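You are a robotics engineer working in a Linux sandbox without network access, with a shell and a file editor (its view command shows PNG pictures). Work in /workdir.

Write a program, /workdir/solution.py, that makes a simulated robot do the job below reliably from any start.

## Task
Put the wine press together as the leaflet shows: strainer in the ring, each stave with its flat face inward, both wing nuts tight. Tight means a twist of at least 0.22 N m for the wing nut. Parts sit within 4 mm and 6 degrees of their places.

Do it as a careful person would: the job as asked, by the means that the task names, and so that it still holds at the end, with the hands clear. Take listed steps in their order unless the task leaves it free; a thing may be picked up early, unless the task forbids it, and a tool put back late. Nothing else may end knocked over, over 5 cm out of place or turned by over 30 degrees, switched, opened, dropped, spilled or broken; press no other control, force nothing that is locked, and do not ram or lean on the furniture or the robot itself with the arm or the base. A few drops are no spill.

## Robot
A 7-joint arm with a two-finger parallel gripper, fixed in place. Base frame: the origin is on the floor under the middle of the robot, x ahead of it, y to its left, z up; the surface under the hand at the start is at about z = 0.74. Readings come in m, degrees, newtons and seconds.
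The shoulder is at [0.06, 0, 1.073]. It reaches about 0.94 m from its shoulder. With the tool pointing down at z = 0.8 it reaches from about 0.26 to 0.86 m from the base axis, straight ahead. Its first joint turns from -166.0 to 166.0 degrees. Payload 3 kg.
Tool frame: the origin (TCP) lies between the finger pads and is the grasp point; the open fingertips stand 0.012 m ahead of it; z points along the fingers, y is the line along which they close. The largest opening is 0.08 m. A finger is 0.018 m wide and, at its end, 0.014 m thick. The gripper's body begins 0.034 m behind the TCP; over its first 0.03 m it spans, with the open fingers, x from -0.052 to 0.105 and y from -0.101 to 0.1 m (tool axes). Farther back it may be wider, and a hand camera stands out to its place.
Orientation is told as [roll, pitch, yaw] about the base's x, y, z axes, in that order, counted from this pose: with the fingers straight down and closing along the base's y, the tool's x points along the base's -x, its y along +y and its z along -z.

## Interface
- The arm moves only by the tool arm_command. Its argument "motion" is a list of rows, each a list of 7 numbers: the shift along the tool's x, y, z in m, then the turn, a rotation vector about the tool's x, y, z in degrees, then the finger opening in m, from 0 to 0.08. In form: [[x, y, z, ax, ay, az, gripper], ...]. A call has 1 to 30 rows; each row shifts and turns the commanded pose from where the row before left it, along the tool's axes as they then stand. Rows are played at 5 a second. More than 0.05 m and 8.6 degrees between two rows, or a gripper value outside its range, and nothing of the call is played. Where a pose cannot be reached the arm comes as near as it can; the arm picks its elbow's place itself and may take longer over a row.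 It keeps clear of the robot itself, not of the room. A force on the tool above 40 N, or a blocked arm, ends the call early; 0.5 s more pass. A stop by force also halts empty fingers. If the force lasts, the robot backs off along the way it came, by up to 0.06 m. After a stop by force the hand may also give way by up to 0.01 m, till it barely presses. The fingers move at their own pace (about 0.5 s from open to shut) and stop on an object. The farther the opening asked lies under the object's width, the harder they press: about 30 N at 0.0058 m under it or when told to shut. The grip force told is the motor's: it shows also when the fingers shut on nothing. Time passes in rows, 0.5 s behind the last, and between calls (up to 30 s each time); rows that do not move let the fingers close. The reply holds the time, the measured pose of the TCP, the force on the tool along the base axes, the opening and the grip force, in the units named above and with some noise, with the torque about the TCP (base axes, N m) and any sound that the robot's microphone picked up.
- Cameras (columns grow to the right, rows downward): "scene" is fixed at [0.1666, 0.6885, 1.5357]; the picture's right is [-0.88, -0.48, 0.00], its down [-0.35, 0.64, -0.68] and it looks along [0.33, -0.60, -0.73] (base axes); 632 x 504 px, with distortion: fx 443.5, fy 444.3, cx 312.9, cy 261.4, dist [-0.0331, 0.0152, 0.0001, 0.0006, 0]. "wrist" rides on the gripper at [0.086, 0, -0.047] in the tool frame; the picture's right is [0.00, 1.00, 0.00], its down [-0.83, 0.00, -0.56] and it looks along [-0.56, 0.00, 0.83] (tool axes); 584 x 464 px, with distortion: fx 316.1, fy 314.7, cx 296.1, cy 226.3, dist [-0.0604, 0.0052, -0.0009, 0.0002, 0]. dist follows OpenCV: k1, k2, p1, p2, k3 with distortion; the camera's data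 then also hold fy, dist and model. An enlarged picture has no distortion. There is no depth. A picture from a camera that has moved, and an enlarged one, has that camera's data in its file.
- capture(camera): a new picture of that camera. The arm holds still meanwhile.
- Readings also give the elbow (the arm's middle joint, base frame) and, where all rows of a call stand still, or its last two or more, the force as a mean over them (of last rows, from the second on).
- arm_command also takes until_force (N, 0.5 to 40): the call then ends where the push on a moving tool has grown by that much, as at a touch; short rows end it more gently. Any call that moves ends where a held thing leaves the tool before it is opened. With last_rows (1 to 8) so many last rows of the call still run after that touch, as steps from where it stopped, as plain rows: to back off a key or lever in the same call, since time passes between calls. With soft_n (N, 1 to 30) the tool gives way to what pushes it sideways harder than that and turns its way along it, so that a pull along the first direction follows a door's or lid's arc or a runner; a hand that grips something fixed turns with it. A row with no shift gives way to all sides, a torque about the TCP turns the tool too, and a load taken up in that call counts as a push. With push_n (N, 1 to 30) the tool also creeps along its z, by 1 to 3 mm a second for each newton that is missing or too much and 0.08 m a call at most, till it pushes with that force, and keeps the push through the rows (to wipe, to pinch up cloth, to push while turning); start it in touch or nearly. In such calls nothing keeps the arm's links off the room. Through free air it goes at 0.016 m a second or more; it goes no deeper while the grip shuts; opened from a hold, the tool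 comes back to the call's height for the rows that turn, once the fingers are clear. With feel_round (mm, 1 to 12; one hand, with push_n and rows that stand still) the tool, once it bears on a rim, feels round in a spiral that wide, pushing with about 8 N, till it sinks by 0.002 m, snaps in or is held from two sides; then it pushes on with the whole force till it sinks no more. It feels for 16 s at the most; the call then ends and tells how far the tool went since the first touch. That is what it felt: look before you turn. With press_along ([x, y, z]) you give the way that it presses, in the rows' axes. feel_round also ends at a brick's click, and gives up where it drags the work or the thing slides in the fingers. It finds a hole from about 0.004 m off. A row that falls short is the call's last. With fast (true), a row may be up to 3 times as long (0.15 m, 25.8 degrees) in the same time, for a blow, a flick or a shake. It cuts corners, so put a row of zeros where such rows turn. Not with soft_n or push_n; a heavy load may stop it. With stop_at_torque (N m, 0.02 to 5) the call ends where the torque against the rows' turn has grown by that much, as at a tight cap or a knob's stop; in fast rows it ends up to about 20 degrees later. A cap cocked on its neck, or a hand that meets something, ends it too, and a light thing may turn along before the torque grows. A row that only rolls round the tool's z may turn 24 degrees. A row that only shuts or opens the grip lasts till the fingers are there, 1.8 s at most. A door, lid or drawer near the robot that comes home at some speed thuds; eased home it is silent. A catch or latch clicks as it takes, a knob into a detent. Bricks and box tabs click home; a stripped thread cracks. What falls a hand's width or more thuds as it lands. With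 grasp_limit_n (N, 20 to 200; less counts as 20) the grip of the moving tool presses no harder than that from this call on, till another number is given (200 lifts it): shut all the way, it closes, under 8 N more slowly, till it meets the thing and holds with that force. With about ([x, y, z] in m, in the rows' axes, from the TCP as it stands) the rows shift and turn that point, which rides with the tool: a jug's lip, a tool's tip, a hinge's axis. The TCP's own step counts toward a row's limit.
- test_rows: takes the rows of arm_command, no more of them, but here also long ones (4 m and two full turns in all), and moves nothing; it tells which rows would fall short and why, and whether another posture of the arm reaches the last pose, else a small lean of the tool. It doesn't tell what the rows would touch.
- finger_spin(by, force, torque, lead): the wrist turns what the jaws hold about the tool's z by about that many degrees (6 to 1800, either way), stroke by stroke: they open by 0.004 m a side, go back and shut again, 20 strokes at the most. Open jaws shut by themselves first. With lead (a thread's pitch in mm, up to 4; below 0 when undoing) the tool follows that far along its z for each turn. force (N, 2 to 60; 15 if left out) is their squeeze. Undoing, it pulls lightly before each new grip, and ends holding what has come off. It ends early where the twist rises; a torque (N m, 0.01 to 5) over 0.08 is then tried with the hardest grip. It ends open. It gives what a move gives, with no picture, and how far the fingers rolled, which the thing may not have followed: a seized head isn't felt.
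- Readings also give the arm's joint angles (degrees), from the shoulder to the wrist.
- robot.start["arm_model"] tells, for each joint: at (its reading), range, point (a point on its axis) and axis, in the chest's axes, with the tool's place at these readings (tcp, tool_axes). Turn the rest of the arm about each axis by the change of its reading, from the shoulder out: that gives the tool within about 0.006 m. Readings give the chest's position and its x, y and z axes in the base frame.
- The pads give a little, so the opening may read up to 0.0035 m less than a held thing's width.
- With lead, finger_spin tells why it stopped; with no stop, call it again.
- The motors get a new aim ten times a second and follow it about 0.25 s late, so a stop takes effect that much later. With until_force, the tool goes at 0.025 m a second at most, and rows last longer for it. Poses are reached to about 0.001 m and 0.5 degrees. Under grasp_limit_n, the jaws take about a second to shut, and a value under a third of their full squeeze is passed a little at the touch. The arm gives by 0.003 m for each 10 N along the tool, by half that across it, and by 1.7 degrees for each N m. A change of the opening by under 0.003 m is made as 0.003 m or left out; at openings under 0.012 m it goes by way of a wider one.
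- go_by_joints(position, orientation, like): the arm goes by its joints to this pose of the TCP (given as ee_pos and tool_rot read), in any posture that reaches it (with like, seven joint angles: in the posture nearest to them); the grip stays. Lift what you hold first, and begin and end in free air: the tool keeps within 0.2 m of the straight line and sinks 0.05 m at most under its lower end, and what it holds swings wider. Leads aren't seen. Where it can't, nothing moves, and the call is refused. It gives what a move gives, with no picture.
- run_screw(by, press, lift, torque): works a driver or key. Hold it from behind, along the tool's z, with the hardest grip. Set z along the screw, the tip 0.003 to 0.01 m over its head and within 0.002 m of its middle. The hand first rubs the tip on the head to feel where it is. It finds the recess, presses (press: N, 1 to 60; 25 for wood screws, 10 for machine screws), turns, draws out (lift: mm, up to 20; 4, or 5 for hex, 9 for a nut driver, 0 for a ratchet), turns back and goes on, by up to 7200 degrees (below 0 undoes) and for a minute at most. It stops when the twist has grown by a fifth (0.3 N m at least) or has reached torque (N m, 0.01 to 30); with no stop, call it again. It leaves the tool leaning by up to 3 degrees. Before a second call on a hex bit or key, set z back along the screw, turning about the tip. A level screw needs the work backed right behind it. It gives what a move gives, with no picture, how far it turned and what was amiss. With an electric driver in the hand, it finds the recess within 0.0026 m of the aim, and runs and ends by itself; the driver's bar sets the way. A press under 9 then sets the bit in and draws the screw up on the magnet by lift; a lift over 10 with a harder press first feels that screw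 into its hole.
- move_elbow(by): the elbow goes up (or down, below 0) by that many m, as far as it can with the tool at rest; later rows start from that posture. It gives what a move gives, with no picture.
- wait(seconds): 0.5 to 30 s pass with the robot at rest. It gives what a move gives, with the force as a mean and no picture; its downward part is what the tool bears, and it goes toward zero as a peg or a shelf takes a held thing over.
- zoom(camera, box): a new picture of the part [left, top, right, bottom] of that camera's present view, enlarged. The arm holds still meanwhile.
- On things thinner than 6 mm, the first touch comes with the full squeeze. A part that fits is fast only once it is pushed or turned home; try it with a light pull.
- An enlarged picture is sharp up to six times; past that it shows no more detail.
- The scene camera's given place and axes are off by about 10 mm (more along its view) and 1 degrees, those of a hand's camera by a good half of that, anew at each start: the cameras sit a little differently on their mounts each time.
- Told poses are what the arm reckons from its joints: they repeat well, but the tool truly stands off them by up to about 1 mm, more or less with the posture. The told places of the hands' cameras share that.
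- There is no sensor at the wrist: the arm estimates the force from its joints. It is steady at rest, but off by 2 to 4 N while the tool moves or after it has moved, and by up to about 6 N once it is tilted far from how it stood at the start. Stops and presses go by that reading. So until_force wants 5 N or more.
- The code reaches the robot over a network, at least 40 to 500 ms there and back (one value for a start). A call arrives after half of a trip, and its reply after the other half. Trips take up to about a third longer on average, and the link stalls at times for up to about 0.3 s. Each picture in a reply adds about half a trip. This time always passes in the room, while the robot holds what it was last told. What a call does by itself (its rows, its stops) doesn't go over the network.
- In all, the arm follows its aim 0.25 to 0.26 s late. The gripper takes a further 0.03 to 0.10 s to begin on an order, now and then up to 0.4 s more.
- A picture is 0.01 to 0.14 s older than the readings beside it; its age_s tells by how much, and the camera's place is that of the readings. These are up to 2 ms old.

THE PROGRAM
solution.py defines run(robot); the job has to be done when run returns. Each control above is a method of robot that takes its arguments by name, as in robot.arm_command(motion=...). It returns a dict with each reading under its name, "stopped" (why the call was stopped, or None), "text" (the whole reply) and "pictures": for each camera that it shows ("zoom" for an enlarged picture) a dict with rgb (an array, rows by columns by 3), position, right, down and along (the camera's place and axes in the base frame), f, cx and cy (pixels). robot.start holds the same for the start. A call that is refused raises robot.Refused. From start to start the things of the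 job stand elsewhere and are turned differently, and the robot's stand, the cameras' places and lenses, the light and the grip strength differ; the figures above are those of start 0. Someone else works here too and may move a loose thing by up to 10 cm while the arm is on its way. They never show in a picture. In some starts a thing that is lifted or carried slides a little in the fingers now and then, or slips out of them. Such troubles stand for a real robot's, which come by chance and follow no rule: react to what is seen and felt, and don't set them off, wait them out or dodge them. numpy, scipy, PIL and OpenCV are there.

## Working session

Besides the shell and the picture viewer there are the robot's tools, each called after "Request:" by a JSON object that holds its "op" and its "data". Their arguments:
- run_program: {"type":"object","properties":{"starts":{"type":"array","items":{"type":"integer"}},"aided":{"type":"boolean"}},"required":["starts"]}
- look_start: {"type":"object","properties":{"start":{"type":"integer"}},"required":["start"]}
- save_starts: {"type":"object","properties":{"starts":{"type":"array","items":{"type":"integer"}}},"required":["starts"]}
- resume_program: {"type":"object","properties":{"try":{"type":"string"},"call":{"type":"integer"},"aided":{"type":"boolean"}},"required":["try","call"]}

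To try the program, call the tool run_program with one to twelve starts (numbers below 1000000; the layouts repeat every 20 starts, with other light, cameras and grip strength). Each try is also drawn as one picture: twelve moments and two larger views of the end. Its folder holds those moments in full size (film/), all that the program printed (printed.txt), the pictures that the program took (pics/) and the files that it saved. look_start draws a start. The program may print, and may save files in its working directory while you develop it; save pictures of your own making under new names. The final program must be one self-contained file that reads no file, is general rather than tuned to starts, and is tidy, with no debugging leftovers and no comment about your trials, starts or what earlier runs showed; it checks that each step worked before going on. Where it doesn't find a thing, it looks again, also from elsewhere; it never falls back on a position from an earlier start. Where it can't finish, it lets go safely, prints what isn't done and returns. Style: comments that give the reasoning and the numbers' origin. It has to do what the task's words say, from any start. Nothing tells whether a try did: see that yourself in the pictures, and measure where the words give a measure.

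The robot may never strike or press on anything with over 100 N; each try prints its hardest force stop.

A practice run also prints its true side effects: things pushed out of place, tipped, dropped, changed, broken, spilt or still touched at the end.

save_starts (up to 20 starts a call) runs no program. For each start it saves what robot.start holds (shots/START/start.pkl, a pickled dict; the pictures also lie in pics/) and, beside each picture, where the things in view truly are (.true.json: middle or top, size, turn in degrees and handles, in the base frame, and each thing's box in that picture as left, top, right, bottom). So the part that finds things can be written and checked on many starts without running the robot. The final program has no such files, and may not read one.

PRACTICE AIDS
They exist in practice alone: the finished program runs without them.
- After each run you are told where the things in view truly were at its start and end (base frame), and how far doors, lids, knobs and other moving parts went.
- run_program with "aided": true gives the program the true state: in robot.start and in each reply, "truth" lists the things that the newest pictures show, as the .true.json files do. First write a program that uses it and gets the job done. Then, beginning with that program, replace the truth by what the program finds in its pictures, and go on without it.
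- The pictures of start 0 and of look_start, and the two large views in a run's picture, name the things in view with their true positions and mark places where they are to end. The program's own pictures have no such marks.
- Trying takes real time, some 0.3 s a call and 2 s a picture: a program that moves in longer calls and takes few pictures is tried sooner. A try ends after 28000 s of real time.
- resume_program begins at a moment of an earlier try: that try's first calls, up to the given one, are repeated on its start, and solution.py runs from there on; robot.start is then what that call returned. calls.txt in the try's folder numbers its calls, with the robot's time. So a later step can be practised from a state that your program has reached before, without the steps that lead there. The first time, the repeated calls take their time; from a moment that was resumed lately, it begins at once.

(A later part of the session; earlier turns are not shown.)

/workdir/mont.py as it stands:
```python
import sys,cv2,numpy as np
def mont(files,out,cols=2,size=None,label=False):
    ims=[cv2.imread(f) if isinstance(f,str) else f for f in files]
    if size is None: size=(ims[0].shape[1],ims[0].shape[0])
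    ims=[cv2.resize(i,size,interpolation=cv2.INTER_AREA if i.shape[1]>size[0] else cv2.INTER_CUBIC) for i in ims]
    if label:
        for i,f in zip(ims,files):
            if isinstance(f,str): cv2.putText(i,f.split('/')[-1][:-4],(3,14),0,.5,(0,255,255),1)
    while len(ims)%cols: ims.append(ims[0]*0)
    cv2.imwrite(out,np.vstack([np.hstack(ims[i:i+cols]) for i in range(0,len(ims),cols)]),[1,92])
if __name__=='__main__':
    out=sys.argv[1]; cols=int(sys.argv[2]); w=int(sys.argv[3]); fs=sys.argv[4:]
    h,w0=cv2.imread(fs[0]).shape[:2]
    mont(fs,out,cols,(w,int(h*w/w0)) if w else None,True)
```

View /workdir/v/a.jpg

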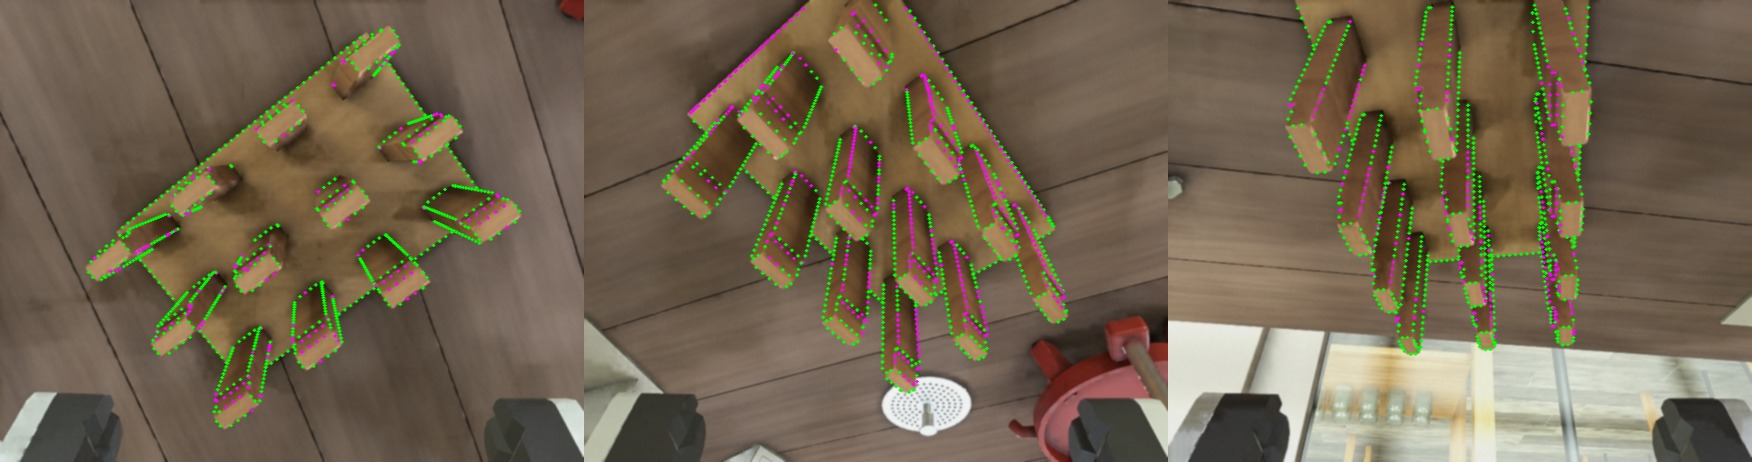

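```bash
cd /workdir; ls; ls src dev runs; cat src/a_geometry.py
```

```text
dev
mont.py
pics
runs
shots
solution.py
src
start0
v
dev:
base0.py
exp.py
lib.py
m1.py
m2.py
m3.py
m4.py
meas.py
t1.py

runs:
002_start11
003_start11
004_start11
005_start11
006_start11
007_start11
008_start11
009_start11

src:
a_geometry.py
b_vision.py
"""Assemble the wine press as its leaflet shows.

Order of the leaflet: ring into the pan, strainer into the ring, twice six staves,
hoop, crossbar, two wing nuts.

Every part is found by its colour and outline in a picture laid flat on the table, and
then measured by fitting a model of its edges to an enlarged wrist picture.  The same
fit tells how a part hangs in the fingers and whether it sits in its place afterwards.

Lengths are in metres and angles in degrees.  Poses are 4 x 4 matrices.  The sizes of the
parts were measured in enlarged pictures, those of the hand come from the robot's data.
"""
import itertools

import cv2
import numpy as np
from scipy.optimize import least_squares
from scipy.spatial.transform import Rotation

# ---------------------------------------------------------------------------- poses

UP = np.array([0.0, 0.0, 1.0])


def shift(x=0.0, y=0.0, z=0.0):
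    T = np.eye(4)
    T[:3, 3] = x, y, z
    return T


def turn(x=0.0, y=0.0, z=0.0):
    """Rotation by a rotation vector."""
    T = np.eye(4)
    T[:3, :3] = Rotation.from_rotvec([x, y, z], degrees=True).as_matrix()
    return T


def step(d):
    """Six numbers, a shift and a rotation vector, as a pose."""
    return shift(*d[:3]) @ turn(*d[3:6])


def as_step(T):
    return np.r_[T[:3, 3], Rotation.from_matrix(T[:3, :3]).as_rotvec(degrees=True)]


def inv(T):
    return np.linalg.inv(T)


def apply(T, points):
    return np.asarray(points) @ T[:3, :3].T + T[:3, 3]


def at(T):
    return T[:3, 3].copy()


def norm(v):
    return np.linalg.norm(v, axis=-1)


def bearing(v):
    return np.degrees(np.arctan2(v[1], v[0]))


def yaw_of(T):
    return bearing(T[:3, 0])


def lean_of(T):
    return np.degrees(np.arccos(np.clip(T[2, 2], -1, 1)))


def wrap(angle, period=360.0):
    return (angle + period / 2) % period - period / 2


def level(position, yaw=0.0):
    return shift(*position) @ turn(z=yaw)


def hand_down(position, yaw, pitch=0.0):
    """Tool pose with the fingers down.  The camera is on the side opposite to yaw; a
    positive pitch lifts it, and at 34 degrees it looks straight down."""
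    return level(position, yaw) @ turn(y=pitch) @ turn(y=180)


# --------------------------------------------------------------------------- shapes

SKIN = 0.0002   # solids shrink by this in sight tests, so that they do not hide their own edges


def line_points(a, b, spacing):
    n = max(2, int(norm(b - a) / spacing))
    share = (np.arange(n) + 1) / (n + 1)
    return np.c_[a + np.outer(share, b - a), np.tile((b - a) / norm(b - a), (n, 1))]


class Shape:
    """A profile drawn out along z.  edges says which of its edges show in pictures
    ("all", "top" or None); a shape that is not solid hides nothing."""

    def __init__(self, z0, z1, pose, edges, solid):
        self.z0, self.z1, self.edges, self.solid = z0, z1, edges, solid
        self.pose = np.eye(4) if pose is None else pose

    def heights(self):
        return {"all": (self.z0, self.z1), "top": (self.z1,)}[self.edges]

    def between_ends(self, P, D):
        """The stretch of each ray P + t D, 0 < t < 1, between the shape's two ends."""
        ends = (np.array([[self.z0 + SKIN], [self.z1 - SKIN]]) - P[:, 2]) / (D[:, 2] + 1e-12)
        return np.maximum(ends.min(0), 0), np.minimum(ends.max(0), 1)

    def distance(self, P):
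        """Signed distance of points; beside corners it errs on the small side."""
        side = self.profile_distance(P[..., :2])
        end = np.maximum(self.z0 - P[..., 2], P[..., 2] - self.z1)
        return np.hypot(np.maximum(side, 0), np.maximum(end, 0)) + np.minimum(np.maximum(side, end), 0)


class Prism(Shape):
    """Corners run anticlockwise; a solid prism has to be convex."""

    def __init__(self, corners, z0, z1, pose=None, edges="all", solid=True):
        super().__init__(z0, z1, pose, edges, solid)
        self.corners = np.array(corners, float)
        sides = np.roll(self.corners, -1, 0) - self.corners
        self.normals = sides[:, ::-1] * [1, -1] / norm(sides)[:, None]
        self.offsets = (self.normals * self.corners).sum(1)

    def profile_distance(self, xy):
        return (xy @ self.normals.T - self.offsets).max(-1)

    def blocks(self, P, D):
        first, last = self.between_ends(P, D)
        rate = D[:, :2] @ self.normals.T + 1e-12
        cross = (self.offsets - SKIN - P[:, :2] @ self.normals.T) / rate
        return (np.maximum(first, np.where(rate < 0, cross, 0).max(1))
                < np.minimum(last, np.where(rate > 0, cross, 1).min(1)))

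    def outline(self, eye, spacing):
        lines = []
        for a, b in zip(self.corners, np.roll(self.corners, -1, 0)):
            lines += [(np.r_[a, z], np.r_[b, z]) for z in self.heights()]
            if self.edges == "all":
                lines.append((np.r_[a, self.z0], np.r_[a, self.z1]))
        return np.vstack([line_points(a, b, spacing) for a, b in lines])


class Tube(Shape):
    def __init__(self, inner, outer, z0, z1, pose=None, edges="all", solid=True):
        super().__init__(z0, z1, pose, edges, solid)
        self.inner, self.outer = inner, outer

    def profile_distance(self, xy):
        r = norm(xy)
        return np.maximum(r - self.outer, self.inner - r) if self.inner else r - self.outer

    def blocks(self, P, D):
        first, last = self.between_ends(P, D)
        speed = (D[:, :2] ** 2).sum(1) + 1e-12
        nearest = np.clip(-(P[:, :2] * D[:, :2]).sum(1) / speed, first, last)
        r_first, r_near, r_last = (norm(P[:, :2] + t[:, None] * D[:, :2]) for t in (first, nearest, last))
        return (first < last) & (r_near < self.outer - SKIN) & (np.maximum(r_first, r_last) > self.inner + SKIN)

    def outline(self, eye, spacing):
        rows = []
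        for r, z in itertools.product([r for r in (self.inner, self.outer) if r], self.heights()):
            a = np.linspace(0, 2 * np.pi, max(12, int(2 * np.pi * r / spacing)), endpoint=False)
            rows.append(np.c_[r * np.cos(a), r * np.sin(a), z + 0 * a, -np.sin(a), np.cos(a), 0 * a])
        if self.edges == "all" and norm(eye[:2]) > 1.5 * self.outer:
            for side in (-1, 1):   # the two lines where the sight grazes the mantle
                a = np.arctan2(eye[1], eye[0]) + side * np.arccos(self.outer / norm(eye[:2]))
                xy = self.outer * np.array([np.cos(a), np.sin(a)])
                rows.append(line_points(np.r_[xy, self.z0], np.r_[xy, self.z1], spacing))
        return np.vstack(rows)


def box(x0, x1, y0, y1, z0, z1, **options):
    return Prism([(x0, y0), (x1, y0), (x1, y1), (x0, y1)], z0, z1, **options)


def place(shapes, pose):
    """A body: a list of (shape, the shape's pose)."""
    return [(shape, pose @ shape.pose) for shape in shapes]


def moved(body, T):
    return [(shape, T @ pose) for shape, pose in body]


def hidden(points, eye, body):
    out = np.zeros(len(points), bool)
    for shape, pose in body:
        if shape.solid:
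            back = inv(pose)
            P = apply(back, points)
            out |= shape.blocks(P, apply(back, eye) - P)
    return out


def distance(points, body):
    return np.min([shape.distance(apply(inv(pose), points)) for shape, pose in body if shape.solid], axis=0)


# ---------------------------------------------------------------------------- parts
# A part's origin is the middle of its underside, with z up as it sits in the press.

SIDEWAYS = turn(x=90)   # for profiles drawn in x and z

# Pan: x runs through the posts, and the spout is at -y.
PAN_FLOOR, PAN_RIM, POST_X, POST_SHOULDER, STUD_TOP = 0.045, 0.058, 0.104, 0.172, 0.196
SPOUT = (0.0, -0.092, 0.045)
PAN = [Tube(0.076, 0.082, 0.036, PAN_RIM, edges="top"), Tube(0, 0.08, 0.0, PAN_FLOOR, edges=None),
       box(-0.006, 0.006, -0.107, -0.08, 0.025, 0.05, edges=None)]
for half in (turn(), turn(z=180)):
    PAN += [box(0.078, 0.117, -0.0125, 0.0125, 0.036, 0.0485, pose=half, edges="top"),
            Tube(0, 0.007, 0.047, POST_SHOULDER, pose=half @ shift(POST_X)),
            Tube(0, 0.004, POST_SHOULDER - 0.001, STUD_TOP - 0.001, pose=half @ shift(POST_X), edges=None),
            Tube(0, 0.003, POST_SHOULDER, STUD_TOP, pose=half @ shift(POST_X), edges="top")]
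    PAN += [box(0.06, 0.1, -0.008, 0.008, 0, 0.036, pose=half @ turn(z=a), edges=None) for a in (45, 135)]

# Ring: twelve slots, the first on x.  Of bright metal only the top face shows, since the
# sides mirror the table.
RING_IN, RING_OUT, RING_HEIGHT, SLOT_RADIUS, SLOT_FLOOR = 0.0473, 0.068, 0.02, 0.057, 0.004
SLOTS = [turn(z=30 * k) @ shift(SLOT_RADIUS, 0, SLOT_FLOOR) for k in range(12)]
RING = [Tube(RING_IN, RING_OUT, 0, RING_HEIGHT, edges="top")]
RING += [box(-0.00516, 0.00516, -0.01216, 0.01216, 0, RING_HEIGHT - SLOT_FLOOR, pose=slot, edges="top", solid=False)
         for slot in SLOTS]

KNOB_TOP = 0.032
STRAINER = [Tube(0, 0.0463, 0, 0.004, edges="top"), Tube(0, 0.0045, 0.003, 0.019, edges=None),
            Tube(0, 0.009, 0.018, KNOB_TOP, edges="top")]

# Stave: the flat face is at -x; the other face is stepped back at both ends.
STAVE_LENGTH, TENON, HOOP_STEP = 0.105, 0.016, 0.0904
STAVE = [box(-0.005, 0.005, -0.0119, 0.0119, 0, STAVE_LENGTH, edges=None),
         box(0, 0.008, -0.0119, 0.0119, TENON, HOOP_STEP, edges=None),
         Prism([(-0.005, 0), (0.005, 0), (0.005, TENON), (0.008, TENON), (0.008, HOOP_STEP), (0.005, HOOP_STEP),
                (0.005, STAVE_LENGTH), (-0.005, STAVE_LENGTH)], -0.0119, 0.0119, pose=SIDEWAYS, solid=False)]

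RACK_TOP = 0.022
RACK_HOLES = [shift(0.052 * (i - 1), 0.056 * (j - 1.5), 0.006) for i in range(3) for j in range(4)]
RACK = [box(-0.075, 0.075, -0.108, 0.108, 0, RACK_TOP)]
RACK += [box(-0.0055, 0.0055, -0.0125, 0.0125, 0, RACK_TOP - 0.006, pose=hole, edges="top", solid=False)
         for hole in RACK_HOLES]

HOOP_IN, HOOP_OUT, HOOP_HEIGHT = 0.0633, 0.0684, 0.018
HOOP = [Tube(HOOP_IN, HOOP_OUT, 0, HOOP_HEIGHT)]

# Crossbar with its pressing plate, spindle and handle; the bar and the handle run along x.
BAR_BOTTOM, BAR_TOP, HANDLE_HEIGHT = 0.032, 0.046, 0.118
ALONG_HANDLE = shift(z=HANDLE_HEIGHT) @ turn(y=90)
CROSSBAR = [box(-0.118, 0.118, -0.015, 0.015, BAR_BOTTOM, BAR_TOP), Tube(0, 0.049, 0, 0.011, edges="top"),
            Tube(0, 0.012, 0.01, 0.058, edges=None), Tube(0, 0.006, 0.05, 0.11, edges=None),
            Tube(0, 0.01, 0.106, 0.126, edges="top"), Tube(0, 0.004, -0.05, 0.05, pose=ALONG_HANDLE, edges=None),
            Tube(0, 0.007, 0.047, 0.065, pose=ALONG_HANDLE), Tube(0, 0.007, -0.065, -0.047, pose=ALONG_HANDLE)]
CROSSBAR += [Tube(0, 0.0048, 0, BAR_TOP, pose=shift(x), edges="top", solid=False) for x in (-POST_X, POST_X)]

# Wing nut: the wings lie in x and z.  Their outer edges are parallel, which makes a grip.
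HUB_RADIUS, HUB_HEIGHT, WING_REACH, WING_MIDDLE, WING_HALF = 0.0096, 0.012, 0.0228, 0.018, 0.0022
WING = [(0.008, 0.002), (0.0139, 0.004), (0.0229, 0.0142), (0.0227, 0.0216), (0.019, 0.0249), (0.012, 0.0219),
        (0.008, 0.012)]
NUT = [Tube(0.004, HUB_RADIUS, 0, HUB_HEIGHT)]
NUT += [Prism(WING, -WING_HALF, WING_HALF, pose=half @ SIDEWAYS) for half in (turn(), turn(z=180))]


def hand_shapes(opening):
    """The hand in tool axes: fingers, body, the housing at -x, the camera, the wrist."""
    shapes = []
    for half in (turn(), turn(z=180)):
        shapes += [box(-0.009, 0.009, opening / 2, opening / 2 + 0.014, -0.008, 0.012, pose=half),
                   box(-0.011, 0.011, opening / 2 + 0.006, opening / 2 + 0.028, -0.036, -0.007, pose=half)]
    return shapes + [box(-0.024, 0.024, -0.101, 0.101, -0.105, -0.034),
                     box(-0.052, -0.024, -0.025, 0.025, -0.07, -0.034),
                     box(0.07, 0.105, -0.02, 0.02, -0.07, -0.034), box(0.02, 0.08, -0.008, 0.008, -0.09, -0.055),
                     Tube(0, 0.05, -0.26, -0.1)]
```

```bash
cd /workdir; cat src/b_vision.py; cat dev/lib.py; cat dev/t1.py
```

```text
# --------------------------------------------------------------------------- vision

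class Picture:
    """A picture with its camera's pose.  correction is what the calibration found wrong
    with the told camera: a step in its own axes and a factor on the focal length."""

    def __init__(self, data, correction=None):
        u, _, v = np.linalg.svd(np.column_stack([data["right"], data["down"], data["along"]]))
        self.told = shift(*data["position"])
        self.told[:3, :3] = u @ v
        self.told_focal = np.array([data["f"], data.get("fy", data["f"])])
        self.centre = np.array([data["cx"], data["cy"]])
        self.dist = data.get("dist")
        self.size = np.array(data["rgb"].shape[1::-1])
        # Logarithms make steps of colour independent of the exposure; 16 keeps the grain
        # of dark places down.
        self.log = np.log(cv2.GaussianBlur(data["rgb"].astype(np.float32), (0, 0), 0.7) + 16)
        self.screen = []   # the hand, where it stands before the lens
        self.correct(np.zeros(7) if correction is None else correction)

    def correct(self, correction):
        self.pose = self.told @ step(correction)
        self.eye = at(self.pose)
        self.focal = self.told_focal * (1 + correction[6])

    def project(self, points):
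        X = (np.asarray(points) - self.eye) @ self.pose[:3, :3]
        x = X[..., :2] / np.maximum(X[..., 2:], 1e-3)
        if self.dist is not None:
            k1, k2, p1, p2, _ = self.dist
            u, v = x[..., :1], x[..., 1:]
            r = np.minimum(u * u + v * v, 2.0)   # the polynomial is void outside the picture
            x = x * (1 + k1 * r + k2 * r * r) + np.concatenate(
                [2 * p1 * u * v + p2 * (r + 2 * u * u), p1 * (r + 2 * v * v) + 2 * p2 * u * v], -1).clip(-0.01, 0.01)
        return x * self.focal + self.centre

    def inside(self, pixels, margin=2):
        return np.all((pixels > margin) & (pixels < self.size - 1 - margin), axis=-1)

    def sample(self, pixels):
        grid = np.clip(pixels, -10, 5000).astype(np.float32)
        return cv2.remap(self.log, grid[..., 0], grid[..., 1], cv2.INTER_LINEAR, borderMode=cv2.BORDER_REPLICATE)

    def pixel_size(self, point):
        return norm(point - self.eye) / self.focal[0]


def chroma(log):
    """Red over green and green over blue."""
    return np.stack([log[..., 0] - log[..., 1], log[..., 1] - log[..., 2]], -1)


def material(name, tint):
    """How much a chroma, counted from the table's, is that of a material (0 to 1).  The red
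    paint lies near (0.7, -0.1), oak and the rack near (0.1, 0.35), steel near (-0.17, -0.05)."""
    red, yellow = tint[..., 0], tint[..., 1]
    if name == "red":
        return np.clip((red - yellow - 0.15) / 0.2, 0, 1)
    if name == "wood":
        return np.clip((yellow - 0.1) / 0.12, 0, 1) * np.clip((0.5 - red) / 0.15, 0, 1)
    return np.clip((-red - 0.04) / 0.07, 0, 1) * np.clip((0.16 - yellow) / 0.08, 0, 1)


def flat_view(picture, centre, reach, cell):
    """The chroma on a level square round centre, where it is seen, and the cells' places."""
    span = np.arange(-int(reach / cell), int(reach / cell) + 1) * cell
    points = np.stack([*np.meshgrid(span, span), np.zeros((len(span),) * 2)], -1) + centre
    pixels = picture.project(points)
    seen = picture.inside(pixels)
    if picture.screen:
        seen[seen] = ~hidden(points[seen], picture.eye, picture.screen)
    return chroma(picture.sample(pixels)), seen, points


class Stencil:
    """What a thing looks like from above: its material inside the section at this height,
    and none in a band round it.  period is the turn after which the section repeats."""

    def __init__(self, body, height, colour, period, reach, gap=0.006, cell=0.002):
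        self.height, self.colour, self.cell, self.reach = height, colour, cell, reach
        self.yaws = np.arange(0, period, np.degrees(3 * cell / reach)) if period else [0.0]
        span = np.arange(-int(reach / cell), int(reach / cell) + 1) * cell
        grid = np.stack([*np.meshgrid(span, span), np.full((len(span),) * 2, height)], -1)
        self.masks = []
        for yaw in self.yaws:
            d = distance(grid, moved(body, turn(z=yaw)))
            self.masks.append(((d < 0).astype(np.float32), ((d > gap) & (d < 2.5 * gap)).astype(np.float32)))

    def matches(self, picture, table_chroma, centre, radius, count=3):
        """The best (score, pose) within radius of a point of the table; 1 is a perfect score."""
        colours, seen, points = flat_view(picture, centre + UP * self.height, radius + self.reach, self.cell)
        seen = seen.astype(np.float32)
        found = material(self.colour, colours - table_chroma).astype(np.float32) * seen
        scores = []
        for inner, band in self.masks:
            # What is out of sight counts against the match.
            inside = cv2.filter2D(found, -1, inner / inner.sum())
            around = cv2.filter2D(found + 0.5 * (1 - seen), -1, band / band.sum())
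            scores.append(inside - around)
        best, which = np.max(scores, 0), np.argmax(scores, 0)
        best[norm(points[..., :2] - centre[:2]) > radius] = -1
        out = []
        for _ in range(count):
            index = np.unravel_index(best.argmax(), best.shape)
            out.append((best[index], level([*points[index][:2], centre[2]], self.yaws[which[index]])))
            best[norm(points - points[index]) < self.reach] = -1
        return out


class Edges:
    """The edges of a body that a picture should show: points, and their normals in the picture."""

    def __init__(self, picture, body, others=()):
        self.picture = picture
        spacing = 7 * picture.pixel_size(at(body[0][1]))
        rows = []
        for shape, pose in body:
            if shape.edges:
                local = shape.outline(apply(inv(pose), picture.eye), spacing)
                rows.append(np.c_[apply(pose, local[:, :3]), local[:, 3:] @ pose[:3, :3].T])
        points, tangents = np.hsplit(np.vstack(rows), 2)
        pixels = picture.project(points)
        along = picture.project(points + 1e-4 * tangents) - pixels
        # An edge that points at the camera shows too little of itself.
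        keep = picture.inside(pixels, 4) & (norm(along) > 0.25e-4 / picture.pixel_size(points))
        keep[keep] = ~hidden(points[keep], picture.eye, [*body, *others, *picture.screen])
        self.points, self.pixels = points[keep], pixels[keep]
        self.along = along[keep] / norm(along[keep])[:, None]
        self.normals = self.along[:, ::-1] * [1, -1]

    def strengths(self, reach):
        """Offsets along the normals, in half pixels, and the step of colour at each."""
        offsets = np.arange(-2 * int(reach) - 3, 2 * int(reach) + 4) / 2
        across = self.pixels[:, None] + offsets[:, None] * self.normals[:, None]
        colours = sum(self.picture.sample(across + k * self.along[:, None]) for k in (-2, 0, 2)) / 3
        change = colours[:, 2:] - colours[:, :-2]
        # Shadows change all channels alike, so a change of chroma counts extra.
        return offsets[1:-1], np.hypot(norm(change), 2 * norm(chroma(change)))

    def nearest(self, reach):
        """The offset of the clearest step near each point, and whether there is one."""
        offsets, g = self.strengths(reach)
        peak = (g[:, 1:-1] >= g[:, :-2]) & (g[:, 1:-1] >= g[:, 2:])
        i = np.argmax(np.sqrt(g[:, 1:-1]) * peak * np.exp(-0.5 * (offsets[1:-1] / reach) ** 2), 1) + 1
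        k = np.arange(len(g))
        before, top, after = g[k, i - 1], g[k, i], g[k, i + 1]
        fine = np.clip((before - after) / (before - 2 * top + after - 1e-9), -1, 1) / 4
        return offsets[i] + fine, peak[k, i - 1] & (top > FAINTEST_EDGE)

    def slopes(self, frame, spread):
        """How far the points move along their normals for a hundredth of each spread, per spread."""
        columns = []
        for d in np.diag(spread)[spread > 0]:
            there = self.picture.project(apply(frame @ step(d / 100) @ inv(frame), self.points))
            columns.append(100 * ((there - self.pixels) * self.normals).sum(1))
        return np.column_stack(columns)


FAINTEST_EDGE = 0.04   # change of log colour per pixel; the grain of the wood stays under it


def agreement(picture, body, others=()):
    """The share of a body's visible edges that the picture shows within 0.35 mm or a pixel."""
    edges = Edges(picture, body, others)
    if len(edges.points) < 12:
        return 0.0
    limit = max(1.0, 0.00035 / picture.pixel_size(edges.points[0]))
    offsets, found = edges.nearest(2.5 * limit)
    return float(np.mean(found & (np.abs(offsets) < limit)))


def best_guess(edges, slopes, width):
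    """Try a cloud of motions, narrowed round the best again and again, and return the one that
    lays most points on steps of colour."""
    reach = min(60.0, 2 * width * np.percentile(norm(slopes), 90) + 3)
    offsets, g = edges.strengths(reach)
    g = (g / (g + 2 * FAINTEST_EDGE)).astype(np.float32)
    random = np.random.default_rng(0)
    dof, rows = slopes.shape[1], np.arange(len(g))
    parents = np.zeros((1, dof))
    while True:
        blur = 0.2 * width * np.median(norm(slopes))
        cloud = parents[random.integers(len(parents), size=1200)] + width * random.normal(size=(1200, dof))
        cloud = np.vstack([parents, cloud])
        wide = cv2.dilate(g, np.ones((1, 2 * int(blur) + 1)))
        wide = cv2.GaussianBlur(wide, (0, 1), max(blur, 0.5), sigmaY=0.01)
        index = np.clip(np.rint(2 * (cloud @ slopes.T - offsets[0])), 0, len(offsets) - 1).astype(int)
        score = wide[rows, index].mean(1) - 0.002 * (cloud ** 2).sum(1)
        parents = cloud[np.argsort(-score)[:20]]
        if blur < 0.4:
            return parents[0]
        width *= 0.4


def fit(pictures, body, frame, spread, others=()):
    """The motion that lays a body's edges on the pictures, and the agreement then.

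    spread says how far the body may be off: a shift and a turn in the axes of frame, with
    zeros for what is known."""
    spread = np.array(spread, float)
    total = np.zeros(np.count_nonzero(spread))

    def motion():
        d = np.zeros(6)
        d[spread > 0] = total * spread[spread > 0]
        return frame @ step(d) @ inv(frame)

    for width in (1.0, 0.3):
        edges = Edges(pictures[0], moved(body, motion()), others)
        if len(edges.points) < 12:
            return np.eye(4), 0.0
        total = total + best_guess(edges, edges.slopes(frame, spread), width)
    for reach in (3.0, 2.0, 1.5):
        slopes, offsets = [], []
        for picture in pictures:
            edges = Edges(picture, moved(body, motion()), others)
            if len(edges.points):
                offset, found = edges.nearest(reach)
                slopes.append(edges.slopes(frame, spread)[found])
                offsets.append(offset[found])
        if not slopes:
            return np.eye(4), 0.0
        slopes, offsets, change = np.vstack(slopes), np.concatenate(offsets), np.zeros(len(total))
        for _ in range(5):   # least squares that gives little weight to far points
            weighted = slopes.T / (1 + (3 * (offsets - slopes @ change) / reach) ** 2)
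            change = np.linalg.solve(weighted @ slopes + 2 * np.eye(len(total)), weighted @ offsets - 2 * total)
        total = total + change
    return motion(), float(np.mean([agreement(p, moved(body, motion()), others) for p in pictures]))
import glob,pickle,json,sys,os
sys.path.insert(0,'/workdir')
from mont import mont
for f in sorted(glob.glob('/workdir/src/[a-y]_*.py')): exec(compile(open(f).read(),f,'exec'))
np.set_printoptions(precision=4,suppress=True,linewidth=200)
def rgb(pic): return np.clip(np.exp(pic.log)-16,0,255).astype(np.uint8)[:,:,::-1].copy()
def draw(pic,body,others=(),im=None,col=None):
    im=rgb(pic) if im is None else im; e=Edges(pic,body,others)
    if len(e.points)==0: return im
    limit=max(1.0,0.00035/pic.pixel_size(e.points[0]));o,f=e.nearest(2.5*limit)
    for u,ok in zip(e.pixels,f&(abs(o)<limit)): cv2.circle(im,tuple((u*16).astype(int)),18,col or ((0,255,0) if ok else (255,0,255)),-1,cv2.LINE_AA,4)
    return im
def loadpic(path,corr=None):
    d=json.load(open(path[:-4]+'.json'));d['rgb']=cv2.imread(path)[:,:,::-1]; return Picture(d,corr)
from lib import *
import time
M=np.r_[-0.0006,-0.0011,0.0006,np.degrees([0.0061,-0.0034,-0.0096]),0]
S=pickle.load(open('../runs/004_start11/shots.pkl','rb'));Z={n:Picture(w,M) for n,p,R,w in S}
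T=level([.5229,.2581,.74],-118.8)@inv(RACK_HOLES[-1-0]@shift(z=-.006))
for h in RACK_HOLES:
    if norm(at(level([.5229,.2581,.74],-118.8)@inv(h@shift(z=-.006)))[:2]-[.622,.263])<.01: T=level([.5229,.2581,.74],-118.8)@inv(h@shift(z=-.006))
P=[Z[f'rack{i}_z1.5'] for i in range(3)]
st=sum([place(STAVE,T@h) for h in RACK_HOLES],[])
t=time.time();D,q=fit(P,st,T,[.003,.003,0,0,0,2]);print(q,time.time()-t,as_step(inv(T)@D@T));T=D@T;st=moved(st,D)
def f(v): return place([box(v[0],v[1],v[2],v[3],0,v[4])],T)
v=np.array([-.075,.075,-.108,.108,.022])
for k in list(range(5))*2:
    c=np.arange(-.012,.012,.0003)*(.4 if k==4 else 1); s=[np.mean([agreement(p,f(v+np.eye(5)[k]*d),st) for p in P]) for d in c]; s=np.convolve(s,[1,2,1],'same'); v[k]+=c[np.argmax(s)]
print(v,max(s)/4)
mont([draw(p,f(v)+st) for p in P],'../v/a.jpg',3)
```

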